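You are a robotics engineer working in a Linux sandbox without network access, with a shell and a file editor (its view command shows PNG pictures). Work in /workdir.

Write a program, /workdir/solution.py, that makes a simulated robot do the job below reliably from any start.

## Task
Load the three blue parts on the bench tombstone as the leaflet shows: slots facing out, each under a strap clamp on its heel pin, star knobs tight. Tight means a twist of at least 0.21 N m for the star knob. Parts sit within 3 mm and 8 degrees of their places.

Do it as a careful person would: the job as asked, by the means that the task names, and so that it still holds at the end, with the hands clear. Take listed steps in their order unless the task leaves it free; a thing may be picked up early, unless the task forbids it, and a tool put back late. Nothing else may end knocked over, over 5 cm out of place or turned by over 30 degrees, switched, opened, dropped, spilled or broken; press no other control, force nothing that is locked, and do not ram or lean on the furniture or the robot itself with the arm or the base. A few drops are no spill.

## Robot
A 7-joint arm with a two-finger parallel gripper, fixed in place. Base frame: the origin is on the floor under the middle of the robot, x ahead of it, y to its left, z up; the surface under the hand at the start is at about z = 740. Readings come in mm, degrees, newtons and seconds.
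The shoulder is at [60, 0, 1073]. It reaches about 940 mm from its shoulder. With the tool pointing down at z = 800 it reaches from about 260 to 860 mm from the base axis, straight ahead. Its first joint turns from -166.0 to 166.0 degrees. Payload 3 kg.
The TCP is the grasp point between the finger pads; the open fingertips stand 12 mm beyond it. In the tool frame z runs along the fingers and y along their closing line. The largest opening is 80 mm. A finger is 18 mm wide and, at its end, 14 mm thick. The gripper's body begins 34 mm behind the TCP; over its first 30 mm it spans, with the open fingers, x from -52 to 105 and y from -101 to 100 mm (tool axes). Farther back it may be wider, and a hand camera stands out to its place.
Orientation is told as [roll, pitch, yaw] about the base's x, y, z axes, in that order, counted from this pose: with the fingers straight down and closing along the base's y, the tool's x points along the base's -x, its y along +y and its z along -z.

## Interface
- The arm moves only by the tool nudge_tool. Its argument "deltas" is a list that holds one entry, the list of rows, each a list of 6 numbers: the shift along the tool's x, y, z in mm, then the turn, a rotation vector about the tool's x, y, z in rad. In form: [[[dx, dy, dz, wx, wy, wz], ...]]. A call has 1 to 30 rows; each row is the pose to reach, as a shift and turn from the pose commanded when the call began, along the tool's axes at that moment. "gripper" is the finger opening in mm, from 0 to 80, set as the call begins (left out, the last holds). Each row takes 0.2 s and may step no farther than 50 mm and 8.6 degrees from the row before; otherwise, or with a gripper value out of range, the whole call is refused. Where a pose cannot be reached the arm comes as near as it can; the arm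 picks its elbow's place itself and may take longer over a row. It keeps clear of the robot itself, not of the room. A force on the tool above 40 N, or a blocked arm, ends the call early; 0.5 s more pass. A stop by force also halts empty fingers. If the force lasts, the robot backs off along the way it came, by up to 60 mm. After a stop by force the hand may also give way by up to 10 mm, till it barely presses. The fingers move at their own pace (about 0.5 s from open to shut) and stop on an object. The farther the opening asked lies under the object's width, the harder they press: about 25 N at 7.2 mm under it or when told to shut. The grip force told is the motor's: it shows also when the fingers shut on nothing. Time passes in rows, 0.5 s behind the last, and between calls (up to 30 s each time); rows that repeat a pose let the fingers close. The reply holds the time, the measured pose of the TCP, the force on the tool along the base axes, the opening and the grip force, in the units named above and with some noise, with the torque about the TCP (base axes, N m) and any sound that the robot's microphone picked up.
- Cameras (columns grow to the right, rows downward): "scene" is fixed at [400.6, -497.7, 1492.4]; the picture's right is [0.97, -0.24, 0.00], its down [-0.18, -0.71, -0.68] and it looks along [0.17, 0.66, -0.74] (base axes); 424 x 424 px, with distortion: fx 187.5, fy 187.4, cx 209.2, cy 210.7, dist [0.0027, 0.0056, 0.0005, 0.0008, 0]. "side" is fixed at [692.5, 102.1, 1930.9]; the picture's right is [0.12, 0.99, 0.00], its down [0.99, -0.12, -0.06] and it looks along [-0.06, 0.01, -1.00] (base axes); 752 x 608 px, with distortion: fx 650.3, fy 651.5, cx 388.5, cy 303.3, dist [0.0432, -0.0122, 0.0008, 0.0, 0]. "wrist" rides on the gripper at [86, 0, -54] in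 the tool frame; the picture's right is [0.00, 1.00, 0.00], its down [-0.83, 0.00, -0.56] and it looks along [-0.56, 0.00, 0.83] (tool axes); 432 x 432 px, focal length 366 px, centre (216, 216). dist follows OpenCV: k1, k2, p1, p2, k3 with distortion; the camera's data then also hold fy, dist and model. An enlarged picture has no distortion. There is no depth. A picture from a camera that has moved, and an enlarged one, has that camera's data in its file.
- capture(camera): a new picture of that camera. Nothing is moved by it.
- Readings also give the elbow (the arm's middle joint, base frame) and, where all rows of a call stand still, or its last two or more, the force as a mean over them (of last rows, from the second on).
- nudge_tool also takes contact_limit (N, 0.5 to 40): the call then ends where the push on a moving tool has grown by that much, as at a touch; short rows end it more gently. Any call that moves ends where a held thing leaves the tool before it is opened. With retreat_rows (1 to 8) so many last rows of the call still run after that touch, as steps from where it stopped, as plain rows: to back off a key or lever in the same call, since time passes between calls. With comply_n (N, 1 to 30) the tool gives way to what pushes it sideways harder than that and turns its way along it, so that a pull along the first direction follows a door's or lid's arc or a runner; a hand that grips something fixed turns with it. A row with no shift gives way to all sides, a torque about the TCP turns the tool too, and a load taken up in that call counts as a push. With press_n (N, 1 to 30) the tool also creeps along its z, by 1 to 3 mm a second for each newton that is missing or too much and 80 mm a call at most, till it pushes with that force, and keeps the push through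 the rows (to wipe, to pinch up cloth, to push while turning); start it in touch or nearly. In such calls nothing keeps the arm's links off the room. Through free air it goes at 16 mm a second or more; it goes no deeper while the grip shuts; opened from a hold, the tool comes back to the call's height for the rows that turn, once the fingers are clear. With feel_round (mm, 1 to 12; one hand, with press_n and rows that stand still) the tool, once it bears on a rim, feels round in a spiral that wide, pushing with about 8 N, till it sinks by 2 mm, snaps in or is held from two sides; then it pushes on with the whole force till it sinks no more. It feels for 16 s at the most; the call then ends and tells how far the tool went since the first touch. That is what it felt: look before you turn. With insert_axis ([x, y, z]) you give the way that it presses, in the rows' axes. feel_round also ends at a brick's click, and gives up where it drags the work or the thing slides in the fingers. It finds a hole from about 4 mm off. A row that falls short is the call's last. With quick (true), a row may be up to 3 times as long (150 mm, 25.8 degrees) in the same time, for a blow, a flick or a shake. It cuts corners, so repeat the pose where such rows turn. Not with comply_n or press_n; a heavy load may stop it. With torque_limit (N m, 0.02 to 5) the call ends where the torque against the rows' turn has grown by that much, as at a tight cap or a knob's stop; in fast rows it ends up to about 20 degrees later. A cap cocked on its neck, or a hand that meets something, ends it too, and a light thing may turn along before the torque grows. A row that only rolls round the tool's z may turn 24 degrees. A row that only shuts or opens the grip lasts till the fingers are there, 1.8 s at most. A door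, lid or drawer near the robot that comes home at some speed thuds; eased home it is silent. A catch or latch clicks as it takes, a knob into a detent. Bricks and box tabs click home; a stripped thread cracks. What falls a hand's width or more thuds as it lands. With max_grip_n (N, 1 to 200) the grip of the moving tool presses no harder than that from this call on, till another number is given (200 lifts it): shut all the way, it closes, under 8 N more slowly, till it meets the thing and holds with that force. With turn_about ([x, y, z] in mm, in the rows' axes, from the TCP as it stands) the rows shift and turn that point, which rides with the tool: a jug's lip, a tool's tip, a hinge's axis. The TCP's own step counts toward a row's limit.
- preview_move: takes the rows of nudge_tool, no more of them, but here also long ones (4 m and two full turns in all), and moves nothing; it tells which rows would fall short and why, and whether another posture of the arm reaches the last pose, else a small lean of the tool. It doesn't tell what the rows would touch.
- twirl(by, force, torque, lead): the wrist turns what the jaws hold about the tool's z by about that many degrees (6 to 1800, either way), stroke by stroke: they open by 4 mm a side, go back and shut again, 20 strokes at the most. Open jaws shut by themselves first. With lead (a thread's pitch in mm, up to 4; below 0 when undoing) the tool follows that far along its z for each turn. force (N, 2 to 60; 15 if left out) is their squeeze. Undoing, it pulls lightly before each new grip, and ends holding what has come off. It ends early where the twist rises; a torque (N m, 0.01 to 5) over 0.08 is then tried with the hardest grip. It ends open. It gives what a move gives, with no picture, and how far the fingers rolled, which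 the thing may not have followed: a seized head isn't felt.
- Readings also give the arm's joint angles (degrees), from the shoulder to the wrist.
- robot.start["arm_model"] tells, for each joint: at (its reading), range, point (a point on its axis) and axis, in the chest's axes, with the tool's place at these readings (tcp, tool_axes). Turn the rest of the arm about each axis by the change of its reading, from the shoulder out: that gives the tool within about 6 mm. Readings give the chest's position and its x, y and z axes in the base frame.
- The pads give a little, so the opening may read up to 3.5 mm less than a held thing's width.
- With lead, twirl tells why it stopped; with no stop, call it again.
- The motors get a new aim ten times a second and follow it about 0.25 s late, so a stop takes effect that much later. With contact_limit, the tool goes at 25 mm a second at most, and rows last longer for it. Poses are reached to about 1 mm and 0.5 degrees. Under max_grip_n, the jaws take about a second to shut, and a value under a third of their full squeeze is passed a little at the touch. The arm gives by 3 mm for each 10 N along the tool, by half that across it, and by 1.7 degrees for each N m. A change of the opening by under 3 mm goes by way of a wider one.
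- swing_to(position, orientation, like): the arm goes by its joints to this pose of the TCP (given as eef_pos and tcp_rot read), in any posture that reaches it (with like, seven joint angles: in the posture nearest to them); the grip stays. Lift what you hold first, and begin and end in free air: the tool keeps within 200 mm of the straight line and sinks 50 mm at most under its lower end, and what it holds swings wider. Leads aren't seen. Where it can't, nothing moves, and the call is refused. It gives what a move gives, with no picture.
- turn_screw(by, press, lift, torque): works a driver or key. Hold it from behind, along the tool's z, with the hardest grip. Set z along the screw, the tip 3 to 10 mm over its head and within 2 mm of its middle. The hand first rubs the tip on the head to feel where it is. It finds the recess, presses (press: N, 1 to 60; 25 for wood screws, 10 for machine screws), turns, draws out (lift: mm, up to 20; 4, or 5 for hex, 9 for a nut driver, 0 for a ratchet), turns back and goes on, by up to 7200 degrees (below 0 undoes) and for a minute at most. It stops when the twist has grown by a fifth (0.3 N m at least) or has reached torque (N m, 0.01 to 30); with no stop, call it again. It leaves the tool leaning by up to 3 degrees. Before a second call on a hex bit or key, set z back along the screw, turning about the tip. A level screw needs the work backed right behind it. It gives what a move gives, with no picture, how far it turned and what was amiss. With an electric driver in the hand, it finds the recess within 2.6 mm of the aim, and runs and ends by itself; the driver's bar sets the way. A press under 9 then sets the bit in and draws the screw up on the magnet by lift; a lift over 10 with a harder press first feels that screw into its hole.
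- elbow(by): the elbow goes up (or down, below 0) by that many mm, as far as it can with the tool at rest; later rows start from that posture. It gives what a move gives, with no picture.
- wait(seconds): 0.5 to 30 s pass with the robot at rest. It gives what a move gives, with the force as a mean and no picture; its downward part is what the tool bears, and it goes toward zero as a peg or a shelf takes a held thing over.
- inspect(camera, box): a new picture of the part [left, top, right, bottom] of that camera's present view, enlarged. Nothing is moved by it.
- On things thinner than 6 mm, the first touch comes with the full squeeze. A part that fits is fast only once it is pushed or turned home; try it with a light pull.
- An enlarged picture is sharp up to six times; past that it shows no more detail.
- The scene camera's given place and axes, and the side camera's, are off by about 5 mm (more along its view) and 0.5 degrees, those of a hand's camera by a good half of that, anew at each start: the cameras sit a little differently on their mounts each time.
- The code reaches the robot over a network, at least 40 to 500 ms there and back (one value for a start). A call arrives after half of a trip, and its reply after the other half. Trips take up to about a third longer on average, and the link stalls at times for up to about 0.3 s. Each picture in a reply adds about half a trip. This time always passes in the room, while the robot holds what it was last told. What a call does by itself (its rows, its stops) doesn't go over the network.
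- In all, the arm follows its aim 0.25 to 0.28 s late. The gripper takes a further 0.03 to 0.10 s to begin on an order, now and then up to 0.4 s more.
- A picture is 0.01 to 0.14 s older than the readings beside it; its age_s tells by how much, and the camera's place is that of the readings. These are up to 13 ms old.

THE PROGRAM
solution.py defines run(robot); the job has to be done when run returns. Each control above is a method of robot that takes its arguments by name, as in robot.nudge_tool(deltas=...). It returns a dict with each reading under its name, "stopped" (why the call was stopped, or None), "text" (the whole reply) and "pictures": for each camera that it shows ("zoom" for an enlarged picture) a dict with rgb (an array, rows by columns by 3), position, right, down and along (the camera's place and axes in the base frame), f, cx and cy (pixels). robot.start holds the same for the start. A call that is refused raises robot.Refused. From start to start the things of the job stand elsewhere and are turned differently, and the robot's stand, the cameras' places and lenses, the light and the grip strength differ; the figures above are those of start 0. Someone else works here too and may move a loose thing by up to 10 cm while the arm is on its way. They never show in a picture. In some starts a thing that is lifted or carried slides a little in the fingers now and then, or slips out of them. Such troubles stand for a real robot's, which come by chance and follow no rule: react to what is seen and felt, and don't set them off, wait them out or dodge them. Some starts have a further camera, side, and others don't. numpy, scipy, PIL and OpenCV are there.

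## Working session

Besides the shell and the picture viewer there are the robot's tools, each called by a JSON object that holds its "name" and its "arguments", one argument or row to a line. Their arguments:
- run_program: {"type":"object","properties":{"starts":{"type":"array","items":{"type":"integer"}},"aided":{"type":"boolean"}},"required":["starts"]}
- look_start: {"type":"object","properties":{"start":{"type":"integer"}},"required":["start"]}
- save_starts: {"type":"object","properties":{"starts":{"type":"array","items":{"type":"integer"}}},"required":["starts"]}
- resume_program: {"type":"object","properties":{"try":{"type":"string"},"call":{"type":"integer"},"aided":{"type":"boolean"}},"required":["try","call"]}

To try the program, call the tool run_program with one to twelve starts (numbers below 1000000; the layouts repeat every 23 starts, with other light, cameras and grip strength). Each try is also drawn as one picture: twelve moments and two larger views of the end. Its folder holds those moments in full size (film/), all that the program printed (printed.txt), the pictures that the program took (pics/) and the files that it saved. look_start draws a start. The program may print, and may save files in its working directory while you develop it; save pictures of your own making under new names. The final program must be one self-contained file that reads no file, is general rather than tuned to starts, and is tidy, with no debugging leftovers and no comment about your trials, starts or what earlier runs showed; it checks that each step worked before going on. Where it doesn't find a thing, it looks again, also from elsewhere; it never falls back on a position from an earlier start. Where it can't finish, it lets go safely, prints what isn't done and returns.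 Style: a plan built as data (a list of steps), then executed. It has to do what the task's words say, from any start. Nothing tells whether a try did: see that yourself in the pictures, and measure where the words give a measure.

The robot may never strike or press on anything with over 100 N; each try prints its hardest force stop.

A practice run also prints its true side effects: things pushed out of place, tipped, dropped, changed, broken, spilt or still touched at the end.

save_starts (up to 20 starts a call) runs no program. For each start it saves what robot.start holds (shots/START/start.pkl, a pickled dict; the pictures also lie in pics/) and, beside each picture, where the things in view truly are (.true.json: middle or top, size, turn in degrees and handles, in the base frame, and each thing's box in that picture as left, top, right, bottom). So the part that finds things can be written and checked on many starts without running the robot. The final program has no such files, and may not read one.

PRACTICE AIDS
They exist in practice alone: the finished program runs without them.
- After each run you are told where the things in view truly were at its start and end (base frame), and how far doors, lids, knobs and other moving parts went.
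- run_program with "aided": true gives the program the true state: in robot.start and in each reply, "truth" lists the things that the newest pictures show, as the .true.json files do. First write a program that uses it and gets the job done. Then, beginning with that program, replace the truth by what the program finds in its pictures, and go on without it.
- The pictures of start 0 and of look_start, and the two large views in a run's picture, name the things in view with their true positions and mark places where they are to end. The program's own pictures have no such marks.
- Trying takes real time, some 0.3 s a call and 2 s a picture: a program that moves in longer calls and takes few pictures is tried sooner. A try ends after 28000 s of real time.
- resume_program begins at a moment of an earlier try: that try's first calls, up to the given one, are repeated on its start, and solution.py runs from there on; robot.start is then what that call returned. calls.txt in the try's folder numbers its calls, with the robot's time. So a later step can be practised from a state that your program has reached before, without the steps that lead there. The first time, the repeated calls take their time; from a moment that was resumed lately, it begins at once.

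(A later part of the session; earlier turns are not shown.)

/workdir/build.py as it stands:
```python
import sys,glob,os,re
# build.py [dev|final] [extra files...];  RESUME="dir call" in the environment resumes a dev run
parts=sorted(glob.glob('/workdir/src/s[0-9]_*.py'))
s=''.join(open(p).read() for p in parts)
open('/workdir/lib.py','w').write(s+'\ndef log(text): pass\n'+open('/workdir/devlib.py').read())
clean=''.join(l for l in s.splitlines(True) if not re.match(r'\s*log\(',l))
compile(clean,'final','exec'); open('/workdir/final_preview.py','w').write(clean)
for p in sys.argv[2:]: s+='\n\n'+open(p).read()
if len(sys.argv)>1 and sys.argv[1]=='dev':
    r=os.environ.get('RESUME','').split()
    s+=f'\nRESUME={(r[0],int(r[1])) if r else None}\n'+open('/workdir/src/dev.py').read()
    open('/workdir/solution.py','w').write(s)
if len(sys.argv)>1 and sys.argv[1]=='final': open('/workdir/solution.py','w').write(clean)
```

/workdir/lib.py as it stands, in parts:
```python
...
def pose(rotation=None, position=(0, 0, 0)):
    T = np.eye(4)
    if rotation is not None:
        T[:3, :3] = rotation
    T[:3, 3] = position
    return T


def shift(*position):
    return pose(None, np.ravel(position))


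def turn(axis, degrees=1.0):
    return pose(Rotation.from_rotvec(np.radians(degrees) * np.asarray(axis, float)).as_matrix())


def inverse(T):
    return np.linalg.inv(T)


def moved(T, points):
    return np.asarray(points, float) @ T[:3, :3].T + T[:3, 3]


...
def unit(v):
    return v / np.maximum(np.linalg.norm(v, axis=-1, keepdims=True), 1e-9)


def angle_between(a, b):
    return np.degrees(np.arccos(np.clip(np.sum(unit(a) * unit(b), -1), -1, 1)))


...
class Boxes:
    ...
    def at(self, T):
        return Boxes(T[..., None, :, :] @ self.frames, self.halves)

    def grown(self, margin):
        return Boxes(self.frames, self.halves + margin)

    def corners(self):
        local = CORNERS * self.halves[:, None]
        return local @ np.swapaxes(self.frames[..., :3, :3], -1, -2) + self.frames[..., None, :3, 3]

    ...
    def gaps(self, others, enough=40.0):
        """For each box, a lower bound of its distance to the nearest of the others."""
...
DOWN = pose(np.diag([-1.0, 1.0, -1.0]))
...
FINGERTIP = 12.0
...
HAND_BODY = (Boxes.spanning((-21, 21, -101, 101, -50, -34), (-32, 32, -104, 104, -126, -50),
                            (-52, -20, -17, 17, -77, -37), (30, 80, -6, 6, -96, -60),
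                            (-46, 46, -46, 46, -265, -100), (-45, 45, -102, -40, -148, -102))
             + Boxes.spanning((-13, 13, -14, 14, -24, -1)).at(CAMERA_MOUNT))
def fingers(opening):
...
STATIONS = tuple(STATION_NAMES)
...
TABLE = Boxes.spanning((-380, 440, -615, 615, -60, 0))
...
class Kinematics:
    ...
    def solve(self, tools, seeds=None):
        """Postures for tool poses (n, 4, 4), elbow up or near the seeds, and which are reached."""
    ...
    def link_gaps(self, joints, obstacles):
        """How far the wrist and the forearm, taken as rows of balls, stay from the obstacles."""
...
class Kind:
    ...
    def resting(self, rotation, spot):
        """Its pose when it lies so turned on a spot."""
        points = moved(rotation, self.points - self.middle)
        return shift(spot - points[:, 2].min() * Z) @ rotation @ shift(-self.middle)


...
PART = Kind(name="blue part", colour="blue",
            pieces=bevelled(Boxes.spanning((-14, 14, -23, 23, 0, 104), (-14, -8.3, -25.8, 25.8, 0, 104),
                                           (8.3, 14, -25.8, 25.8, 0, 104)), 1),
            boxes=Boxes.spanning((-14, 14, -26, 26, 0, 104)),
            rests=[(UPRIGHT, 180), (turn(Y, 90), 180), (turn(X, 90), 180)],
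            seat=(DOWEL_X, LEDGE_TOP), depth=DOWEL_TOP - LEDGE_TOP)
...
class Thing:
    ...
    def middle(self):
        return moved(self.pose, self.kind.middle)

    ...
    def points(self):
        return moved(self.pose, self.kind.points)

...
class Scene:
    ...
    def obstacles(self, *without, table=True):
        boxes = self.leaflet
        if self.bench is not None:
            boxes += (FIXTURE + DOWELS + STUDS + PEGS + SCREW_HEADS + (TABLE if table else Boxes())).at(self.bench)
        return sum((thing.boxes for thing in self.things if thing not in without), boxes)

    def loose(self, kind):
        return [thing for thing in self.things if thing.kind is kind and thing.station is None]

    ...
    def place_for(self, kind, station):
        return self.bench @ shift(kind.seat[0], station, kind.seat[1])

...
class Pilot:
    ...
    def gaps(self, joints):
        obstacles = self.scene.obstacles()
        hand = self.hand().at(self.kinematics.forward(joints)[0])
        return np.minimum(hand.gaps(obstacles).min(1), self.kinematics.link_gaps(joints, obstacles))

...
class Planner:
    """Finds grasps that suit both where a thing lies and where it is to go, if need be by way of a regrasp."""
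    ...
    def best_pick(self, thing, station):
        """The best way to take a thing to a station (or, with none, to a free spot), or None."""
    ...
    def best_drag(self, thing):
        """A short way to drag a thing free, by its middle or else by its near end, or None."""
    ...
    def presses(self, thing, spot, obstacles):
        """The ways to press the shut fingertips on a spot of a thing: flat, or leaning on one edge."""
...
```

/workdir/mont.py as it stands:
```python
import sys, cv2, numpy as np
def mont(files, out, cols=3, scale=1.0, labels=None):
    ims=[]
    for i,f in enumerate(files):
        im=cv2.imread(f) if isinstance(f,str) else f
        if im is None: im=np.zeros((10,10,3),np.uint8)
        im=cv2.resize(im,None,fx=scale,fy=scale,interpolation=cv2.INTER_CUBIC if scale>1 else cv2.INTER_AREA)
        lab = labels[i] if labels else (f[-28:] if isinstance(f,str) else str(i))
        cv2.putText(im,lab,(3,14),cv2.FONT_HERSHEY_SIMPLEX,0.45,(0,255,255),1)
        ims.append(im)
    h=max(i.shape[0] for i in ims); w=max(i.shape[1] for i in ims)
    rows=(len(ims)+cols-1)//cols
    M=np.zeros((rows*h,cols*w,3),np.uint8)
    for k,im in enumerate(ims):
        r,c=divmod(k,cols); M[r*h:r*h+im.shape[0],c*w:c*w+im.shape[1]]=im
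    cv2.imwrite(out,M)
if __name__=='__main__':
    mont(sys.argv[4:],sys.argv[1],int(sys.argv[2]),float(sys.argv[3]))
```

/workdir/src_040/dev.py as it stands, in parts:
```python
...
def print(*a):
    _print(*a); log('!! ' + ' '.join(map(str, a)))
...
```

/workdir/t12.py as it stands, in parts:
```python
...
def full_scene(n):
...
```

```bash
cd /workdir && cat t30.py; echo -----; cat st.py; echo ----; cat src/s7_eyes.py
```

```text
"""Dry run: drop one thing at random near where it lay, and see whether the planner gets it to its station."""
from t12 import *
import lib, copy
from mont import mont
def settle(kind,T):
    rests=[r for r,_ in kind.rests]+([turn(Y,-90),turn(X,-90),turn(X,180)] if kind is PART else [])
    up=T[2,:3]
    if kind in(PIN,KNOB):
        tilt=angle_between(up,Z); t=min((0,90,180),key=lambda a:abs(a-tilt)); h=unit(up*[1,1,0]+1e-9*X); want=h*np.sin(np.radians(t))+Z*np.cos(np.radians(t))
    else: want=min((r[2,:3] for r in rests),key=lambda u:angle_between(u,up))
    R=pose(T[:3,:3])@swing_onto(want,up)
    return kind.resting(R,moved(T,kind.middle)*[1,1,0]+740*Z)
class Dry(Job):
    def __init__(s,arm,S):
        s.scene=S; s.planner=Planner(arm.kinematics,S); s.eyes=s.hands=s; s.o=[]; s.finished=set()
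    def examine(s,*a): pass
    def survey(s,*a): pass
    def take(s,p): s.scene.things.remove(p.thing); s.p=p
    def drag(s,th,a,q,b): th.pose=settle(th.kind,b@inverse(a)@th.pose); s.o.append(f'drag{distance(a,b):.0f}')
    def deliver(s,st):
        p=s.p; k=p.thing.kind; T,q,final=s.planner.best_place(k,st,p.grasp,p.askew); l=lambda T:round(float(angle_between(T[:3,2],-Z)))
        s.o.append(f"{k.name[-5:] if st is None else ''}[{l(p.tool)}>{l(T@p.grasp.frames[0])} t{angle_between(p.thing.pose[:3,2],Z):.0f}>{angle_between(T[:3,2],Z):.0f}]")
        s.scene.things.append(Thing(k,T if final else settle(k,T),st if final else None))
def case(seed,free=False,kind=None,ri=None):
    g=np.random.default_rng(seed); n=int(g.integers(23)); arm,S=full_scene(n)
    kind=kind or KINDS[g.integers(4)]; 
    for k in KINDS[:KINDS.index(kind)]:
        for th,st in zip(S.loose(k),STATIONS): th.pose=S.place_for(k,st); th.station=st
    L=S.loose(kind); th=L[g.integers(3)]; done=int(g.integers(3))
    for o,st in zip([o for o in L if o is not th][:done],STATIONS): o.pose=S.place_for(kind,st); o.station=st
    ri=int(g.integers(len(kind.rests))) if ri is None else ri
    if kind is STRAP and ri==4 and not free: ri=1
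    rest=kind.rests[ri][0]@(turn(Z,180) if kind is PART and g.random()<.5 else UPRIGHT); ob=S.obstacles(th,table=False); m=th.middle
    while 1:
        spot=np.r_[m[:2]+g.normal(0,70,2),740] if not free else Planner.free_spot(type('P',(),dict(scene=S,kinematics=arm.kinematics)),th)
        T=kind.resting(turn(Z,g.uniform(0,360))@rest,spot)
        if kind.boxes.at(T).gaps(ob).min()>0: break
    th.pose=T
    return n,arm,S,kind,th,ri,STATIONS[done]
def one(seed,**kw):
    n,arm,S,kind,th,ri,st=case(seed,**kw); J=Dry(arm,S); step=Step('load',kind,st); where=moved(inverse(S.bench),th.middle).round(); r=np.linalg.norm(th.middle[:2]-[60,0]); t=time.time(); ok='FAIL loop'
    try:
        for _ in range(10):
            todo=[q for q in (Step('load',kind,x) for x in STATIONS) if not J.is_done(q)]
            if not todo: ok='ok'; break
            J.load(todo[0])
    except Trouble as e: ok='FAIL '+str(e)
    print(seed,f'L{n}',kind.name[-5:],'rest',ri,where[:2],f'r{r:.0f} {time.time()-t:.0f}s',ok,' '.join(J.o),flush=True)
if __name__=='__main__':
    if sys.argv[1]=='free':
        for k in KINDS:
            for ri in range(len(k.rests)): one(ri,free=True,kind=k,ri=ri)
    else:
        for s in (range(*map(int,sys.argv[1].split(':'))) if ':' in sys.argv[1] else map(int,sys.argv[1:])): one(s)
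-----
"""Offline helpers on dev runs: job at a saved state; views of calls."""
import lib, pickle, sys, re
from lib import *
from rec import load
src=open('src/dev.py').read(); exec(src[src.index('def restore'):src.index('Job.attempt, Job.__init__ = _att')])
def job_at(d,n=None,R=None):
    R=R or load(d); S=pickle.load(open(d+'/states.pkl','rb'))
    n=max(k for k in S if n is None or k<=n)
    class Rb: start=R[0][2] if 'arm_model' in R[0][2] else pickle.load(open(open(d+'/solution.py').read().split("RESUME=('")[1].split("'")[0]+'/rec.pkl','rb'))[2]
    j=Job(Rb); restore(j,S[n]); return j
def view_at(j,R,i,point=None):
    p=R[i][2]['pictures']; p=p.get('zoom') or p['wrist']
    r=[x[2] for x in R[:i] if not isinstance(x[2],str) and 'eef_pos' in x[2]][-1]
    v=View(j.eyes.camera,p,r['gripper_width'])
    if point is not None: v.range=v.local(point)[2]
    return v,r
----


# ---------------------------------------------------------------- looking

class Eyes:
    """Takes the pictures that keep the scene up to date."""

    ROUND_THE_BLOCK = ((0, 0), (0.3, -0.5), (0.6, 0), (0.3, 0.5), (-0.3, 0))
    # Spots in the bench frame to look at, with the slant of the line of sight.
    SWEEPS = ([(110, y, 0, 0) for y in (330, 40, -220, -480)]
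              + [(-160, y, 0, 0) for y in (-480, -220, 40, 330)],
              [(-200, y, -0.2, 0.3) for y in (450, 180, -90, -360)]
              + [(60, y, 0.3, -0.3) for y in (-420, -150, 120, 390)],
              [(0, y, 0.5, 0.2) for y in (480, 240, 0, -240, -480)]
              + [(200, y, 0.1, -0.2) for y in (-480, -160, 160, 480)])

    def __init__(self, pilot):
        self.pilot, self.scene = pilot, pilot.scene
        self.camera = Camera(pilot.arm)

    def look(self, spot, range_, slant=(0, 0), span=None):
        """A picture of a spot of the bench frame."""
        point = moved(self.scene.bench, spot)
        self.pilot.face(point, range_, self.scene.bench[:3, :3] @ [*slant, -1])
        return self.camera.take(point if span else None, span)

    def sweep(self, number):
        return [self.look((x, y, 0), 520, slant) for x, y, *slant in self.SWEEPS[number]]

    def find_bench(self):
        """Find the tombstone and the leaflet, calibrate the camera, and return the pictures used."""
        for ahead, bearing in [(ahead, bearing) for ahead in (650, 500) for bearing in (5, -35, 45, -75, 85)]:
            self.pilot.face(moved(turn(Z, bearing), [ahead, 0, TABLE_HEIGHT]), 560, -Z)
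            view = self.camera.take()
            self.camera.balance([view])
            bench, share = fit_bench([view], guess_bench(view)[1], (10, 6, 4, 3, 2))
            if share > 0.6:
                break
        else:
            raise Trouble("the tombstone was not found")
        self.scene.bench = bench
        views = [self.look((20, 0, 100), 400, slant) for slant in self.ROUND_THE_BLOCK] + self.sweep(0)
        self.camera.balance(views)
        self.scene.bench, share = fit_bench(views, bench, (12, 10, 8, 6, 4, 3, 2, 1.5, 1.5), calibrate=True)
        score, board = find_leaflet(views[2:3] + views[5:9], self.scene.bench)
        log(f"bench {self.scene.bench[:3, 3].round(1)} {heading(self.scene.bench[:3, 0]):.1f} share {share:.2f} leaflet {score:.2f}")
        if share < 0.5 or score < 0.35:
            raise Trouble("the tombstone or the leaflet is not seen clearly")
        self.scene.leaflet = LEAFLET.at(board)
        return views

    def survey(self, views=()):
        """Look over the table, from more and more sides until all things are accounted for, and last from close by."""
        views = list(views)
        for number in range(len(self.SWEEPS)):
            if number or not views:
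                views += self.sweep(number)
            self.scene.observe(views, self.scene.bench[:3, 3], 2000)
            log("survey " + " | ".join(f"{t.kind.name[-4:]} {t.middle.round().astype(int)} {angle_between(t.pose[:3, 2], Z):.0f}" for t in self.scene.things if t.station is None))
            if self.scene.is_complete():
                return
        for kind, spots in dict(self.scene.doubts).items():
            for spot in spots[:3]:
                if self.scene.missing(kind):
                    log(f"  doubt {kind.name} {spot.round()}")
                    self.examine(spot + 10 * Z, 4)

    def examine(self, point, count):
        """Look closely at the things round a point, from several sides."""
        tools, joints, sights = self.pilot.viewpoints(point, 330, (-30, -15, 0, 15, 30, 42))
        screens = self.scene.screens("dark", *self.scene.near(point, 20)[:1]).before + self.scene.leaflet
        unhidden = screens.grown(4).entries(point + 6 * Z, (tools @ CAMERA_MOUNT)[:, :3, 3]) > 1
        views = []
        for _ in range(count if len(tools) else 0):
            apart = np.min([angle_between(sights, view.frame[:3, 2]) for view in views] + [np.full(len(tools), 50)], 0)
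            slant = np.minimum(angle_between(sights, -Z), 30)
            best = np.argmax(apart + 0.4 * slant + 60 * unhidden - 0.25 * self.pilot.effort(joints))
            self.pilot.go(tools[best], joints[best])
            views.append(self.camera.take(point, 290))
        self.scene.observe(views, point, 125)

    def confirm(self, thing):
        """With the hand just over a thing: the shift and turn that it is off by, or None if it is not there."""
        view = self.camera.take(thing.middle, 2 * thing.kind.radius + 30)
        screens = self.scene.screens(thing.kind.colour, thing)
        if not in_sight(thing, [view], screens):
            log("  confirm: not in sight")
            return np.eye(4)
        is_round = thing.kind is PIN and abs(thing.pose[2, 2]) > 0.95
        fitted, share = fit(thing, [view], screens, (4, 3, 2, 1.5), UNTURNED if is_round else ON_ITS_SUPPORT)
        log(f"  confirm {share:.2f} {(fitted.middle - thing.middle).round(1)} {rotation_vector(fitted.pose @ inverse(thing.pose))[2]:.1f}")
        return fitted.pose @ inverse(thing.pose) if share > 0.4 else None

    def in_hand(self, held):
        """A held thing (its pose in the tool frame) as it really sits between the fingers, or None."""
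        tool = self.pilot.arm.tool
        thing = Thing(held.kind, tool @ held.pose)
        view = self.camera.take(thing.middle, 2 * thing.kind.radius + 30)
        screens = self.scene.screens(thing.kind.colour)
        # Beyond the fingers, faces are seen at a glancing angle and shine too much to show their colour.
        screens.before += Boxes.spanning((-120, -18, -60, 60, -40, 120)).at(tool)
        hidden = not in_sight(thing, [view], screens)
        firm = fit(thing, [view], screens, (2, 1.5, 1), np.array([0.7, 0.3, 0.3, 0.3, 0.7, 0.5]), tool[:3, :3])
        slid = self.slide(thing, view, screens, tool)
        log("\n".join(f"  {name} {share:.2f} {((fitted.middle - thing.middle) @ tool[:3, :3]).round(2)} {(rotation_vector(fitted.pose @ inverse(thing.pose)) @ tool[:3, :3]).round(1)}" for name, (fitted, share) in (("firm", firm), ("slid", slid))))
        fitted, share = slid if slid[1] > firm[1] + (0.3 if hidden or thing.kind is PIN else 0.1) else firm
        if hidden and share < 0.55:
            log("  in hand: not in sight")
            return held
        return Thing(held.kind, inverse(tool) @ fitted.pose) if share > 0.3 else None

    @staticmethod
    def slide(thing, view, screens, tool):
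        """The best fit of a held thing that has sunk or swung between the pads; the farther, the less likely."""
        fits = []
        for sunk, swung in product((0, 4, 9), (0, -8, 8, -17, 17)):
            guess = Thing(thing.kind, shift(-sunk * Z) @ tool @ turn(Y, swung) @ inverse(tool) @ thing.pose)
            reaches = (4, 3, 2, 1.5, 1) if sunk or swung else (12, 9, 6, 4, 3, 2, 1.5, 1)
            fitted, share = fit(guess, [view], screens, reaches, np.array([5, 0.3, 5, 0.5, 8, 1]), tool[:3, :3])
            change = inverse(tool) @ fitted.pose @ inverse(thing.pose) @ tool
            way = np.linalg.norm(change[:3, 3]) + 0.5 * np.linalg.norm(rotation_vector(change))
            fits.append((fitted, share - 0.012 * min(way, 20)))
        return max(fits, key=lambda result: result[1])

    def inspect(self):
        """Look at all that is loaded; what is not as it should be counts as loose or lost again."""
        views = [self.look((15, 0, 140), 380, slant, 330) for slant in ((0.7, 0.4), (0.7, -0.4), (0, 0), (-0.45, 0))]
        for kind, station in product(KINDS, STATIONS):
            thing, strap = self.scene.loaded(kind, station), self.scene.loaded(STRAP, station)
            if thing is None or kind is PIN and strap:
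                continue
            screens = self.scene.screens(kind.colour, thing)
            fitted, share = self.refit(thing, views, screens)
            if kind is PART and slot_evidence(fitted, views, screens) < -0.3:
                fitted.pose = fitted.pose @ turn(Z, 180)
            off = inverse(self.scene.place_for(kind, station)) @ fitted.pose
            log(f"  {kind.name} {station} {share:.2f} {off[:3, 3].round(1)} {heading(off[:3, 0]):.1f}")
            askew = np.linalg.norm(off[:2, 3]) > 3 or off[2, 3] > 4 or np.linalg.norm(rotation_vector(off)) > 5
            if share < 0.35:
                self.scene.things.remove(thing)
            elif askew and kind in (PART, STRAP) and not self.scene.loaded(KNOB, station):
                thing.pose, thing.station = fitted.pose, None
            if strap and not self.scene.loaded(kind, station) and kind is PART:
                strap.station = None

    @staticmethod
    def refit(thing, views, screens):
        """Fit a loaded thing, which may have turned on its stud, hang askew on it or have gone down its thread."""
        changes = [(UPRIGHT, ON_A_LEVEL)]
        if thing.kind is STRAP:
            hanging = [shift(0, 0, 17) @ turn(Y, tilt) for tilt in (0, 12, -12, 24, -24)]
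            changes += [(change, ANY_WAY) for change in hanging]
            changes += [(turn(Z, yaw), ON_A_LEVEL) for yaw in range(12, 360, 12)]
        if thing.kind is KNOB:
            changes += [(shift(0, 0, z) @ turn(Z, yaw), ON_A_LEVEL) for z in (0, -4, -8) for yaw in (0, 20, 40)]
        best = (thing, -1.0)
        for change, give in changes:
            if best[1] < 0.55:
                guess = Thing(thing.kind, thing.pose @ change)
                best = max(best, fit(guess, views, screens, (4, 4, 3, 2, 1.5), give), key=lambda result: result[1])
        return best
```

```bash
cd /workdir && cat src/s4_scene.py
```

```text
# ---------------------------------------------------------------- the loose things
# A thing's frame has its origin at the foot of its hole or shank, and the bench's axes once it is in place.

@dataclass(eq=False)
class Kind:
    """The shape of one kind of thing, and where on the tombstone it belongs."""
    name: str
    colour: str
    pieces: list        # convex pieces, for its outline
    boxes: Boxes        # for keeping clear of it
    rests: list         # (rotation, turn after which it looks the same) for each way that it can lie
    seat: tuple         # x and z of its place in the bench frame
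    depth: float        # how far it slides, on its dowel or stud or in its hole, to get there

    def __post_init__(self):
        self.points = np.vstack(self.pieces)
        self.middle = (self.points.min(0) + self.points.max(0)) / 2
        self.radius = np.linalg.norm(self.points - self.middle, axis=1).max()

    def resting(self, rotation, spot):
        """Its pose when it lies so turned on a spot."""
        points = moved(rotation, self.points - self.middle)
        return shift(spot - points[:, 2].min() * Z) @ rotation @ shift(-self.middle)


def round_boxes(radius, z0, z1):
    bar = Boxes.spanning((-0.96 * radius, 0.96 * radius, -0.42 * radius, 0.42 * radius, z0, z1))
    return bar + bar.at(turn(Z, 60)) + bar.at(turn(Z, 120))


UPRIGHT = np.eye(4)
STAR_PROFILE = ((-1, 7.4), (0, 8.4), (0, 20), (-1, 21))
LOBE = np.vstack([ring(4.5 + bevel, z, 12) + [x, 0, 0] for x in (-12.3, 12.3) for bevel, z in STAR_PROFILE])
STRAP_FEET = Boxes.spanning((-40, -24, -12.7, 12.7, 0, 6), *[(17.5, 41.7, y, y + 3, 0, 6) for y in (-12.7, 9.7)])
PART = Kind(name="blue part", colour="blue",
            pieces=bevelled(Boxes.spanning((-14, 14, -23, 23, 0, 104), (-14, -8.3, -25.8, 25.8, 0, 104),
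                                           (8.3, 14, -25.8, 25.8, 0, 104)), 1),
            boxes=Boxes.spanning((-14, 14, -26, 26, 0, 104)),
            rests=[(UPRIGHT, 180), (turn(Y, 90), 180), (turn(X, 90), 180)],
            seat=(DOWEL_X, LEDGE_TOP), depth=DOWEL_TOP - LEDGE_TOP)
PIN = Kind(name="heel pin", colour="gold",
           pieces=[lathe((7.7, 16), (8.9, 17.2), (8.9, 32.7), (7.6, 34)), lathe((3.6, 0), (4.9, 1.3), (4.9, 16))],
           boxes=round_boxes(9, 16, 34) + Boxes.spanning((-4.5, 4.5, -4.5, 4.5, 0, 16)),
           rests=[(UPRIGHT, 1), (turn(Y, 180), 1), (turn(Y, 90), 360)],
           seat=(HOLE_X, BLOCK_TOP - 16), depth=16)
STRAP = Kind(name="strap clamp", colour="dark",
             pieces=[extruded(12.7, (-40, 4), (-40, 6.7), (-16, 16), (41.7, 16), (41.7, 4)), *STRAP_FEET.corners()],
             boxes=Boxes.spanning((-40, 42, -13, 13, 0, 16)),
             rests=[(rest, 360) for rest in (UPRIGHT, turn(X, 180), turn(X, 90), turn(X, -90), turn(Y, 90))],
             seat=(STUD_X, STUD_TOP - 24), depth=24)
KNOB = Kind(name="star knob", colour="red",
            pieces=[lathe(*[(13.2 + bevel, z) for bevel, z in STAR_PROFILE]), lathe((9.15, 0), (9.15, 8)),
                    *[moved(turn(Z, angle), LOBE) for angle in (0, 60, 120)]],
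            boxes=round_boxes(16.2, 7, 21) + Boxes.spanning((-8, 8, -8, 8, 0, 7)),
            rests=[(UPRIGHT, 60), (turn(Y, 180), 60),
                   *[(turn(Y, tilt) @ turn(Z, roll), 360) for tilt in (90, 45) for roll in (-15, -45)]],
            seat=(STUD_X, STUD_TOP), depth=0)
KINDS = (PART, PIN, STRAP, KNOB)
# The slots in a part's face: middle and half size, along its y and z.
POCKETS = [(0, 52, 16, 8.5)] + [(y, 52 + z, 3.5, 10) for y in (-12, 12) for z in (-29, 29)]


@dataclass(eq=False)
class Thing:
    """One loose or loaded thing; a loaded one has a station."""
    kind: Kind
    pose: np.ndarray
    station: float = None
    tight: bool = False

    @property
    def middle(self):
        return moved(self.pose, self.kind.middle)

    @property
    def points(self):
        return moved(self.pose, self.kind.points)

    @property
    def top(self):
        return self.points[:, 2].max()

    @property
    def pieces(self):
        return [moved(self.pose, piece) for piece in self.kind.pieces]

    @property
    def boxes(self):
        return self.kind.boxes.at(self.pose)


# How far a fit may shift a thing along x, y, z and turn it about them.
ON_A_LEVEL = np.array([20, 20, 20, 1e-3, 1e-3, 20])
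ON_ITS_SUPPORT = np.array([20, 20, 1e-3, 1e-3, 1e-3, 20])
UNTURNED = np.array([20, 20, 1e-3, 1e-3, 1e-3, 1e-3])
ANY_WAY = np.full(6, 20)


def outline_edges(thing, view, screens, reach):
    """Points of a thing's outline that should be seen, their normals, how far out the real edge is, and if it is."""
    points, normals = view.outline(thing.pieces, max(2.0 * view.scale(thing.middle), 2))
    pixels = view.project(points)
    seen = view.sees(points, screens.before) & (view.sample(screens.unclear(view), pixels + 2 * normals) < 0.5)
    return points[seen], normals[seen], *view.border(thing.kind.colour, pixels[seen], normals[seen], reach)


def hole_edges(strap, view, reach):
    """The same for the near rim of a strap's hole, which shows black from close by."""
    eye, rim = moved(inverse(strap.pose), view.eye), ring(5.35, 16, 40)
    points = moved(strap.pose, rim)
    pixels = view.project(points)
    normals = unit(np.roll(pixels, -1, 0) - np.roll(pixels, 1, 0))[:, ::-1] * [-1, 1]
    near = (angle_between(rim[:, :2], eye[:2]) < 65) & (angle_between(eye - 16 * Z, Z) < 68)
    seen = near & view.sees(points, Boxes())
    miss, height = view.edges(-np.log(view.brightness()), pixels[seen], normals[seen], reach)
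    return points[seen], normals[seen], miss, height > 0.3


def trace(thing, views, screens, reach):
    """Follow a thing's edges in the pictures.

    For each point of them that should be seen: how it moves outward with a shift and turn of the
    thing, how far out the real edge is, whether there is one, and how exact that is (mm)."""
    columns, middle = [np.zeros((0, 9))], thing.middle
    for view in views:
        scale = view.scale(middle)
        if view.local(middle)[2] < 20:
            continue
        edges = [outline_edges(thing, view, screens, max(reach * scale, 2))]
        if thing.kind is STRAP and view.local(middle)[2] < 180:
            edges.append(hole_edges(thing, view, reach * scale))
        for points, normals, miss, found in edges:
            rates = view.rates(points, normals) / scale
            columns.append(np.c_[rates, np.radians(np.cross(points - middle, rates)), miss / scale, found,
                                 np.full(len(miss), 0.5 + 0.7 / scale)])
    columns = np.vstack(columns)
    return columns[:, :6], *columns[:, 6:].T


def fit(thing, views, screens, reaches, give, axes=np.eye(3)):
    """Fit a thing to the pictures. give tells how far it may be off, along and about the axes.

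    Returns the fitted thing and the share of its outline that agrees with the pictures."""
    basis = np.kron(np.eye(2), axes)
    stiffness, total = 2 / give ** 2, np.zeros(6)
    for reach in reaches:
        rows, misses, found, slack = trace(thing, views, screens, reach)
        if found.sum() < 8:
            return thing, 0.0
        rows = rows @ basis
        change = np.zeros(6)
        for _ in range(3):
            weighted = rows.T * found / (slack ** 2 + (3 * slack * (misses - rows @ change) / reach) ** 2)
            change = np.linalg.solve(weighted @ rows + np.diag(stiffness), weighted @ misses - stiffness * total)
        total += change
        step, middle = basis @ change, thing.middle
        thing = Thing(thing.kind, shift(middle + step[:3]) @ turn(step[3:]) @ shift(-middle) @ thing.pose)
    return thing, float(np.sum(found / (1 + ((misses - rows @ change) / slack) ** 4)) / max(len(found), 25))


def in_sight(thing, views, screens):
    """Whether the pictures show enough of a thing's outline to tell anything."""
    return len(trace(thing, views, screens, 2)[1]) >= 18


def slot_evidence(part, views, screens):
    """Above 0 if the pictures show the part's slots on the side that its pose has them, else below."""
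    across, along = np.meshgrid(np.arange(-22.0, 23), np.arange(4.0, 101))
    pockets = np.any([(abs(across - y) < width) & (abs(along - z) < height) for y, z, width, height in POCKETS], 0)
    evidence = 0.0
    for side in (-1, 1):
        points = moved(part.pose, np.stack([np.full_like(across, 14 * side), across, along], -1))
        for view in views:
            facing = side * part.pose[:3, 0] @ unit(view.eye - part.middle)
            pixels = view.project(points)
            seen = view.sees(points, screens.before.grown(3)) & (view.sample(view.purity("blue"), pixels) > 0.5)
            seen = pockets & (cv2.erode(seen.astype(np.uint8), np.ones((7, 7))) > 0)
            if facing > 0.15 and seen.sum() > 100:
                shade = np.log(view.sample(view.brightness(), pixels))
                detail = np.abs(cv2.GaussianBlur(shade, (0, 0), 1) - cv2.GaussianBlur(shade, (0, 0), 3.5))
                slotted = np.clip(np.log(np.median(detail[seen]) / 0.015), -1, 1)
                evidence -= side * slotted * seen.sum() / pockets.sum() * min(2 * facing, 1)
    return evidence


class Screens:
    """What hides a thing of one colour: boxes before it, and parts of pictures that tell nothing of it."""

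    def __init__(self, scene, colour, others):
        self.before = sum((other.boxes for other in others), (FIXTURE + STUDS).grown(-0.7).at(scene.bench))
        self.ground = list(scene.leaflet.corners())
        if colour == "dark":
            dark = PALLET + RACKS + Boxes.spanning((-36, 0, -135, 135, 38, BLOCK_TOP))
            self.ground += list(dark.at(scene.bench).corners())
        self.unlike = [piece for other in others if other.kind.colour != colour for piece in other.pieces]
        self.unlike.append(BLOCK.at(scene.bench).corners()[0, 1::2])
        self.like = [piece for other in others if other.kind.colour == colour for piece in other.pieces]
        self.masks = {}

    def unclear(self, view):
        if view not in self.masks:
            mask = view.silhouette(self.ground) > view.silhouette(self.unlike)
            mask = mask | view.silhouette(self.like + list(view.hand.corners()))
            self.masks[view] = cv2.dilate(mask, np.ones((3, 3))).astype(np.float32)
        return self.masks[view]


class Scene:
    """What is known of the bench and the things on it."""

    def __init__(self):
        self.bench = None
        self.leaflet = Boxes.spanning((-2000, 2000, -2000, 2000, 0, TABLE_HEIGHT + 275))
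        self.things = []
        self.doubts = {}    # for each kind, spots where the last search saw its colour but could not make out a thing

    def obstacles(self, *without, table=True):
        boxes = self.leaflet
        if self.bench is not None:
            boxes += (FIXTURE + DOWELS + STUDS + PEGS + SCREW_HEADS + (TABLE if table else Boxes())).at(self.bench)
        return sum((thing.boxes for thing in self.things if thing not in without), boxes)

    def loose(self, kind):
        return [thing for thing in self.things if thing.kind is kind and thing.station is None]

    def missing(self, kind):
        return sum(thing.kind is kind for thing in self.things) < len(STATIONS)

    def is_complete(self):
        return not any(self.missing(kind) for kind in KINDS)

    def near(self, point, radius):
        """The loose things within a radius of a point, the nearest first."""
        apart = {thing: np.linalg.norm(thing.middle - point) for thing in self.things if thing.station is None}
        return sorted((thing for thing in apart if apart[thing] < radius), key=apart.get)

    def loaded(self, kind, station):
        return next((thing for thing in self.things if thing.kind is kind and thing.station == station), None)

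    def place_for(self, kind, station):
        return self.bench @ shift(kind.seat[0], station, kind.seat[1])

    def room_for(self, station):
        """The room that a fully loaded station takes."""
        return sum((kind.boxes.at(self.place_for(kind, station)) for kind in KINDS), Boxes())

    def in_the_way(self, station):
        """The loose things that lie where something is to go at a station."""
        room = self.room_for(station)
        return [thing for thing in self.things if thing.station is None and thing.boxes.gaps(room).min() < 12]

    def screens(self, colour, without=None):
        return Screens(self, colour, [thing for thing in self.things if thing is not without])

    def floor(self, points):
        """The height of the table or the tombstone under each point."""
        local = moved(inverse(self.bench), points)[..., None, :2]
        over = np.all(np.abs(local - FIXTURE.frames[:, :2, 3]) < FIXTURE.halves[:, :2], -1)
        return TABLE_HEIGHT + np.max(over * 2 * FIXTURE.halves[:, 2], -1)

    def observe(self, views, middle, radius, kinds=KINDS):
        """Bring the loose things within a radius up to date: confirm, drop or add them."""
        for kind in kinds:
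            for thing in self.loose(kind):
                screens = self.screens(kind.colour, thing)
                witnesses = self.witnesses(thing.middle, views, screens)
                if np.linalg.norm((thing.middle - middle)[:2]) < radius and len(witnesses) > 1:
                    fitted, share = self.settle(thing, witnesses, screens, (4, 3))
                    if share > 0.55:
                        thing.pose = fitted.pose
                    else:
                        self.things.remove(thing)
            self.search(kind, views, middle, radius)

    @staticmethod
    def witnesses(point, views, screens, count=4):
        """The views that see a point best, from well apart."""
        views = [view for view in views if view.shows(view.project(point), 15 * view.scale(point))
                 and view.sees(point[None] + 6 * Z, screens.before)[0]]
        chosen = []
        while views and len(chosen) < count:
            apart = [min([angle_between(view.eye - point, other.eye - point) for other in chosen] + [35])
                     for view in views]
            chosen.append(views.pop(int(np.argmax([view.scale(point) * (a + 5) for view, a in zip(views, apart)]))))
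        return chosen

    def search(self, kind, views, middle, radius):
        """Add the things of a kind whose colour shows where nothing known explains it."""
        cell = 4.0
        local = np.stack(np.meshgrid(np.arange(-370, 300, cell), np.arange(-605, 605, cell), [0]), -1)[:, :, 0]
        spots = moved(self.bench, local)
        spots[..., 2] = self.floor(spots)
        wanted = np.linalg.norm((spots - middle)[..., :2], axis=-1) < radius
        screens, self.doubts[kind] = None, []
        for _ in range(12):
            if screens is None:
                screens = self.screens(kind.colour)
                votes, count = np.zeros((2,) + wanted.shape)
                for view in views:
                    points = spots[wanted] + min(kind.middle[2], 16) * Z
                    vote = self.votes(view, kind, points, screens)
                    votes[wanted] += vote
                    count[wanted] += vote != 0
                promise = cv2.blur(votes / (count + 0.7), (3, 3))
            spot = np.unravel_index(np.argmax(promise * wanted), wanted.shape)
            if (promise * wanted)[spot] < 0.25:
                break
            thing, share = self.identify(kind, spots[spot], views, screens)
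            if share > 0.55 and thing.boxes.gaps(screens.before + self.leaflet).min() > -5:
                self.things.append(thing)
                screens = None
            else:
                self.doubts[kind].append(spots[spot])
                wanted &= np.linalg.norm(spots - spots[spot], axis=-1) > 0.6 * kind.radius + 8
        if kind is PART:
            for part in self.loose(PART):
                if slot_evidence(part, views, self.screens("blue", part)) < 0:
                    part.pose = part.pose @ turn(Z, 180)

    @staticmethod
    def votes(view, kind, points, screens):
        """For each point, whether the view shows the kind's colour there (1), another (-1) or can't tell (0)."""
        pixels = view.project(points)
        clear = view.sees(points, screens.before) * (view.sample(screens.unclear(view), pixels) < 0.5)
        return np.clip((view.sample(view.purity(kind.colour), pixels) - 0.42) / 0.25, -1, 1) * clear

    def identify(self, kind, spot, views, screens):
        """The best pose for a thing of a kind near a spot, from all the ways that it can lie."""
        views = self.witnesses(spot + 10 * Z, views, screens)
        if len(views) < 2:
            return None, 0.0
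        cell, half = kind.radius / 16, 50
        offsets = cell * np.stack(np.meshgrid(*[np.arange(-half, half + 1)] * 2, [0]), -1)[:, :, 0]
        guesses = []
        for rest, period in kind.rests:
            level = moved(kind.resting(rest, spot), kind.middle)
            plans = [self.votes(view, kind, level + offsets, screens).astype(np.float32) for view in views]
            options = []
            for yaw in range(0, period, 15):
                guess = Thing(kind, kind.resting(turn(Z, yaw) @ rest, spot))
                match = 0
                for view, plan in zip(views, plans):
                    shadow = np.zeros((61, 61), np.uint8)
                    for piece in guess.pieces:
                        cast = view.eye + (piece - view.eye) * (level[2] - view.eye[2]) / (piece[:, 2:] - view.eye[2])
                        hull = cv2.convexHull((8 * ((cast - level)[:, :2] / cell + 30)).astype(np.int32))
                        cv2.fillConvexPoly(shadow, hull, 1, shift=3)
                    match = match + cv2.matchTemplate(plan, shadow.astype(np.float32), cv2.TM_CCORR)
                _, score, _, where = cv2.minMaxLoc(match)
                options.append((score, yaw, shift(*(cell * (np.array(where) - half + 30)), 0) @ guess.pose))
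            options.sort(key=lambda option: -option[0])
            guesses += options[:1] + [other for other in options if 50 < abs(other[1] - options[0][1]) < 310][:1]
        guesses.sort(key=lambda guess: -guess[0])
        fits = [self.settle(Thing(kind, T), views, screens, (8, 6, 4, 3)) for score, _, T in guesses[:4]
                if score > 0.7 * guesses[0][0]]
        return max(fits, key=lambda result: result[1], default=(None, 0.0))

    def settle(self, thing, views, screens, reaches):
        """Fit a thing as lying flat on its support, or, if that agrees much less, as leaning."""
        fine = (2, 1.5, 1.5)
        level, _ = fit(thing, views, screens, reaches, ON_A_LEVEL)
        points = level.points
        floors = np.r_[self.floor(points), self.floor(level.middle), TABLE_HEIGHT, TABLE_HEIGHT + level.kind.seat[1]]
        drop = floors[np.argmin(np.abs(floors - points[:, 2].min()))] - points[:, 2].min()
        level, share = fit(Thing(level.kind, shift(drop * Z) @ level.pose), views, screens, (3,) + fine, ON_ITS_SUPPORT)
        if share < 0.75:
            leaning, leaning_share = fit(thing, views, screens, tuple(np.repeat(reaches, 2)) + fine, ANY_WAY)
            propped = leaning.boxes.gaps(self.obstacles(thing)).min() < 3
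            if propped and leaning_share - 0.12 > share:
                return leaning, leaning_share - 0.12
        return level, share
```

```bash
cd /workdir && export OMP_NUM_THREADS=1 OPENBLAS_NUM_THREADS=1 && python3 build.py >/dev/null; cat t12.py | head -40; cat > t65.py <<'E'
from t30 import *
arm,S=full_scene(10)
P=S.loose(PART); P.sort(key=lambda t:t.middle[0])
for th,st in zip(P[:2],STATIONS): th.pose=S.place_for(PART,st); th.station=st
th=P[2]; print(th.middle, th.pose[:3,2], th.pose[:3,0])
R=turn(Z,94-162)@pose(th.pose[:3,:3]); th.pose=PART.resting(R,np.array([940,291,740.])); print(th.middle, th.pose[:3,2])
K=arm.kinematics; print(K.low,K.high, 'leaflet', moved(inverse(S.bench),S.leaflet.frames[0][:3,3]))
pl=Planner(K,S); H=pl.handling[PART]; ob=S.obstacles(th,table=False)
poses=th.pose@H.symmetries; g=H.grasps
tools=(poses[:,None]@g.frames).reshape(-1,4,4); W=np.tile(g.widths,2)
lean=angle_between(tools[:,:3,2],-Z); ok=(lean<75)&(abs(tools[:,2,1])<0.4); tools,W,lean=tools[ok],W[ok],lean[ok]
hand=HAND_BODY.grown(2.5)+fingers(38)
low=hand.at(tools).corners()[...,2].min((1,2))-740; room=hand.at(tools).gaps(ob,30).min(1)
q,r=K.solve(tools); r2=K.solve(shift(50*Z)@tools,q)[1]; lg=K.link_gaps(q,ob+TABLE.at(S.bench))
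for i in np.flatnonzero(r):
    print(tools[i,:3,3].round(),'lean',round(lean[i]),'cam',tools[i,:3,0].round(1),'low',round(low[i]),'room',round(room[i]),r2[i],'links',round(lg[i]),q[i].round())
print(pl.best_pick(th,-90.0), pl.best_drag(th))
E
python3 t65.py
```

```text
from t9 import *
def full_scene(n):
    arm,S,V=scene_of(n); S.things=true_things(n)
    K={k.name:k for k in KINDS}
    S.things=[t for t in S.things]
    for name,T in pickle.load(open(f'v/things{n}.pkl','rb')):
        th=Thing(K[name],T)
        if all(np.linalg.norm(th.middle-o.middle)>12 for o in S.things):
            if th.kind is PART and slot_evidence(th,V,S.screens('blue',th))<0: th.pose=th.pose@turn(Z,180)
            S.things.append(th)
    return arm,S
if __name__=='__main__':
  for n in map(int,sys.argv[1:]):
    arm,S=full_scene(n); P=Planner(arm.kinematics,S); t=time.time(); o=[]
    for kind in KINDS:
        for st in (0,90,-90):
            for att in range(4):
                picks=[p for p in (P.best_pick(th,st) for th in S.loose(kind)) if p]
                if not picks:
                    th=S.loose(kind)[0]; o.append(f'!!{kind.name[-5:]} {moved(inverse(S.bench),th.middle).round()} r={np.linalg.norm(th.middle[:2]-[60,0]):.0f}'); S.things.remove(th); S.things.append(Thing(kind,S.place_for(kind,st),st)); break
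                p=min(picks,key=lambda p:p.cost); S.things.remove(p.thing)
                T,q,final=P.best_place(kind,st,p.grasp,p.askew)
                l=lambda T:round(float(angle_between(T[:3,2],-Z)))
                sk=np.linalg.norm(rotation_vector(inverse(p.pose@p.grasp.frames[0])@p.tool))
                if p.cost>2.5 or not final: o.append(f"{kind.name[-5:]}{'' if final else '>stage'} c={p.cost:.1f} lean {l(p.tool)}>{l(T@p.grasp.frames[0])}"+(f' skew{sk:.0f}' if sk>1 else '')+(f' tilt{angle_between(p.thing.pose[:3,2],Z):.0f}>{angle_between(T[:3,2],Z):.0f}'))
                if not final and kind is PIN and 5<abs(angle_between(T[:3,2],Z)-90)<40: T=kind.resting(swing_onto(T[:3,2],T[:3,2]*[1,1,0])@pose(T[:3,:3]),moved(T,kind.middle)*[1,1,0]+740*Z)
                S.things.append(Thing(kind,T,st if final else None))
                if final: break
    print(n,f'{time.time()-t:.0f}s',' | '.join(o),flush=True)
[863.10090024 332.86466813 765.80000146] [ 9.54104485e-01 -2.99473924e-01 -1.99535243e-08] [2.99473924e-01 9.54104485e-01 5.97849886e-08]
[940.         291.         765.80000179] [ 7.97464437e-02 -9.96815181e-01 -1.99535243e-08]
[-160.  -95. -160.   36. -160.  -29. -205.] [160.  95. 160. 170. 160. 175. 115.] leaflet [ 390.66905653 -246.46726811  100.88586138]
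None None
```

```bash
cd /workdir && ls runs/042_start286/pics | grep png | tail -30 | tr '\n' ' '; python3 mont.py v/m.png 3 1 runs/042_start286/pics/240_zoom.png runs/042_start286/pics/238_zoom.png runs/042_start286/pics/236_zoom.png; cat runs/042_start286/pics/240_zoom.json
```

```text
158_zoom.png 160_zoom.png 165_zoom.png 167_zoom.png 169_zoom.png 174_zoom.png 176_zoom.png 178_zoom.png 183_zoom.png 185_zoom.png 187_zoom.png 192_zoom.png 194_zoom.png 196_zoom.png 201_zoom.png 203_zoom.png 205_zoom.png 209_zoom.png 212_zoom.png 214_zoom.png 218_zoom.png 220_zoom.png 223_zoom.png 227_zoom.png 229_zoom.png 231_zoom.png 236_zoom.png 238_zoom.png 240_zoom.png 245_wrist.png {"position": [897.6, 217.1, 1084.6], "right": [0.8658, -0.5005, 0.0007], "down": [-0.4832, -0.8363, -0.2594], "along": [0.1304, 0.2243, -0.9657], "f": 494.3, "cx": 214.7, "cy": 217.3, "age_s": 0.066}
```

View /workdir/v/m.png

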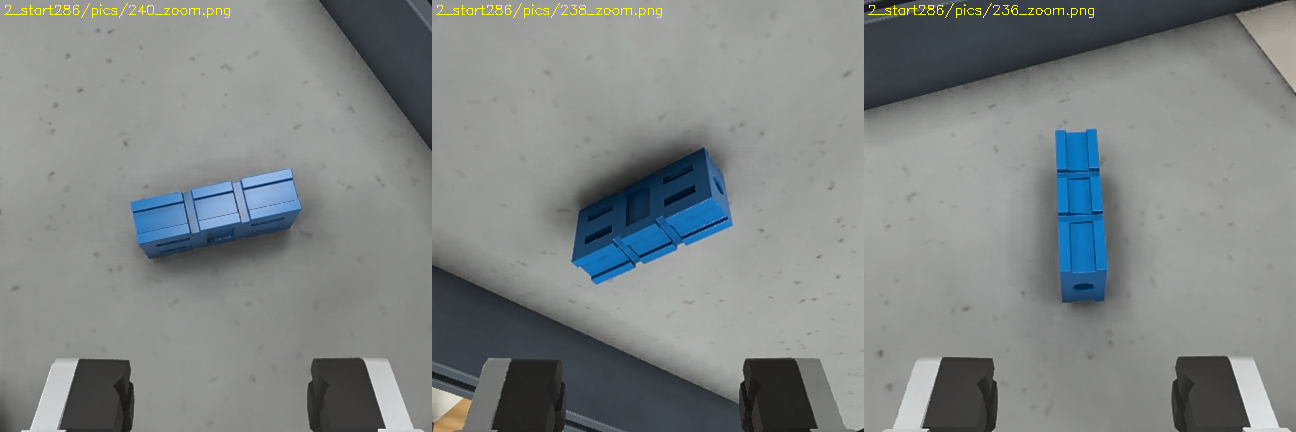

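```bash
cd /workdir && export OMP_NUM_THREADS=1 OPENBLAS_NUM_THREADS=1 && sed -i 's/turn(Z,94-162)/turn(Z,0)/' t65.py && cat >> t65.py <<'E'
top = th.points[th.points[:, 2] > th.top - 0.5]
nearest = top[np.argmin(np.linalg.norm(top - K.shoulder, axis=1))]; middle=np.r_[th.middle[:2],th.top]
spot=nearest+8*unit(middle-nearest); print('spot',spot,np.linalg.norm(spot[:2]-[60,0]))
pr=pl.presses(th,spot,ob); print(len(pr.costs))
for lean in (15,25,32,40,46,52,60):
  tools=np.array([shift(spot)@turn(Z,yaw)@turn(Y,s*lean)@DOWN@shift(9*s,0,-FINGERTIP) for s in (1,-1) for yaw in range(0,360,10)])
  low=(HAND_BODY.grown(2.5)).at(tools).corners()[...,2].min((1,2))-740
  q,r=K.solve(tools); r2=K.solve(shift(50*Z)@tools,q)[1]; lg=K.link_gaps(q,ob+TABLE.at(S.bench))
  print(lean,[(int(i),round(low[i]),bool(r2[i]),round(lg[i]),round(q[i,6]),round(q[i,3])) for i in np.flatnonzero(r)])
E
python3 t65.py
```

```text
[863.10090024 332.86466813 765.80000146] [ 9.54104485e-01 -2.99473924e-01 -1.99535243e-08] [2.99473924e-01 9.54104485e-01 5.97849886e-08]
[940.         291.         765.80000179] [ 9.54104485e-01 -2.99473924e-01 -1.99535243e-08]
[-160.  -95. -160.   36. -160.  -29. -205.] [160.  95. 160. 170. 160. 175. 115.] leaflet [ 390.66905653 -246.46726811  100.88586138]
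None None
spot [895.43560855 293.4335925  791.60000227] 885.469327100415
0
15 []
25 []
32 [(19, 67, True, -3, -164, 36), (20, 67, True, -2, -181, 38), (37, 51, True, -3, 16, 36), (38, 51, True, -2, -1, 38)]
40 [(17, 58, True, -10, -121, 40), (18, 58, True, -24, -135, 46), (19, 58, True, -29, -156, 50), (20, 58, True, -30, -182, 51), (21, 58, True, -29, -205, 50), (22, 58, True, -26, -205, 46), (36, 36, True, -24, 45, 46), (37, 36, True, -29, 24, 50), (38, 36, True, -30, -2, 51), (39, 36, True, -28, -27, 49), (40, 36, True, -19, -47, 46), (41, 36, True, -9, -60, 38), (71, 36, True, -10, 59, 40)]
46 [(17, 51, True, -31, -109, 45), (18, 51, True, -50, -122, 50), (19, 51, True, -49, -149, 53), (20, 51, True, -51, -182, 55), (21, 51, True, -50, -205, 54), (22, 51, True, -48, -205, 51), (36, 26, True, -50, 58, 50), (37, 26, True, -49, 31, 53), (38, 26, True, -51, -2, 55), (39, 26, True, -46, -35, 53), (40, 26, True, -29, -60, 49), (41, 26, True, -18, -73, 44), (71, 26, True, -31, 71, 45)]
52 [(16, 44, True, -15, -91, 40), (17, 44, True, -49, -94, 47), (18, 44, True, -51, -107, 51), (19, 44, True, -51, -148, 56), (20, 44, True, -51, -182, 56), (21, 44, True, -51, -205, 56), (22, 44, True, -51, -205, 53), (36, 15, True, -51, 73, 51), (37, 15, True, -51, 32, 56), (38, 15, True, -51, -2, 56), (39, 15, True, -51, -37, 56), (40, 15, True, -34, -76, 50), (41, 15, True, -22, -86, 46), (42, 15, True, -16, -89, 38), (70, 15, True, -15, 89, 40), (71, 15, True, -49, 86, 47)]
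60 [(16, 35, True, -25, -77, 43), (17, 35, True, -51, -75, 48), (18, 35, True, -51, -117, 57), (19, 35, True, -51, -170, 53), (20, 35, True, -51, -180, 54), (21, 35, True, -51, -191, 53), (36, 0, True, -51, 63, 57), (37, 0, True, -51, 10, 53), (38, 0, True, -51, 0, 54), (39, 0, True, -51, -15, 54), (40, 0, True, -51, -74, 56), (41, 0, True, -23, -105, 48), (42, 0, True, -24, -102, 42), (70, 0, True, -25, 103, 43), (71, 0, True, -51, 105, 48)]
```

```bash
cd /workdir && export OMP_NUM_THREADS=1 OPENBLAS_NUM_THREADS=1 && cat > t66.py <<'E'
from t30 import *
def setup(n,xy,which=lambda P:P[2]):
    arm,S=full_scene(n)
    P=S.loose(PART); P.sort(key=lambda t:np.linalg.norm(t.middle[:2]-[60,0]))
    for th,st in zip(P[:2],STATIONS): th.pose=S.place_for(PART,st); th.station=st
    th=P[2]; print('from',th.middle.round(),th.pose[:3,2].round(2)); th.pose=PART.resting(pose(th.pose[:3,:3]),np.array([*xy,740.]))
    return arm,S,th
if __name__=='__main__':
  for n,xy in ((10,(940,291)),(4,(786,613))):
    arm,S,th=setup(n,xy); K=arm.kinematics; ob=S.obstacles(th,table=False)
    top = th.points[th.points[:, 2] > th.top - 0.5]
    nearest = top[np.argmin(np.linalg.norm(top - K.shoulder, axis=1))]; middle=np.r_[th.middle[:2],th.top]
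    for inset in (8,4,1):
      spot=nearest+inset*unit(middle-nearest); print('spot',spot.round(),np.linalg.norm(spot[:2]-[60,0]).round())
      for lean in (22,25,28,31,34,38,45,52):
        tools=np.array([shift(spot)@turn(Z,yaw)@turn(Y,s*lean)@DOWN@shift(9*s,0,-FINGERTIP) for s in (1,-1) for yaw in range(0,360,5)])
        low=(HAND_BODY.grown(2.5)).at(tools).corners()[...,2].min((1,2))-740
        q,r=K.solve(tools); r2=K.solve(shift(50*Z)@tools,q)[1]; lg=K.link_gaps(q,ob+TABLE.at(S.bench)); room=HAND_BODY.grown(2.5).at(tools).gaps(ob).min(1)
        r&=r2&(low>1)&(room>1)
        print('  ',lean,r.sum(),np.sort(lg[r])[::-1][:5].round())
    pl=Planner(K,S); print(pl.best_pick(th,-90.0) is not None, pl.best_drag(th))
E
python3 t66.py
```

```text
from [863. 333. 766.] [ 0.95 -0.3  -0.  ]
spot [895. 293. 792.] 885.0
   22 0 []
   25 0 []
   28 0 []
   31 0 []
   34 16 [-4. -4. -6. -6. -8.]
   38 24 [ -5.  -5.  -9. -11. -11.]
   45 28 [-12. -15. -15. -17. -22.]
   52 14 [-15. -15. -16. -19. -22.]
spot [891. 294. 792.] 882.0
   22 0 []
   25 0 []
   28 0 []
   31 14 [3. 3. 2. 2. 2.]
   34 21 [ 1.  0.  0. -3. -4.]
   38 25 [ -4.  -4.  -4.  -9. -12.]
   45 31 [ -2.  -2.  -6. -11. -16.]
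   52 17 [  2.   2. -15. -17. -17.]
spot [888. 294. 792.] 879.0
   22 0 []
   25 0 []
   28 0 []
   31 18 [6. 5. 5. 5. 3.]
   34 25 [6. 6. 5. 0. 0.]
   38 28 [ 4.  4.  1. -4. -5.]
   45 31 [ -3.  -3.  -6. -10. -14.]
   52 15 [  1.   1. -11. -11. -14.]
False None
from [753. 538. 766.] [0.18 0.98 0.  ]
spot [767. 573. 792.] 910.0
   22 0 []
   25 0 []
   28 0 []
   31 0 []
   34 0 []
   38 0 []
   45 0 []
   52 0 []
spot [765. 569. 792.] 906.0
   22 0 []
   25 0 []
   28 0 []
   31 0 []
   34 0 []
   38 0 []
   45 0 []
   52 13 [60. 56. 50. 49. 49.]
spot [764. 566. 792.] 904.0
   22 0 []
   25 0 []
   28 0 []
   31 0 []
   34 0 []
   38 0 []
   45 6 [77. 76. 73. 73. 73.]
   52 19 [74. 71. 60. 50. 50.]
False None
```

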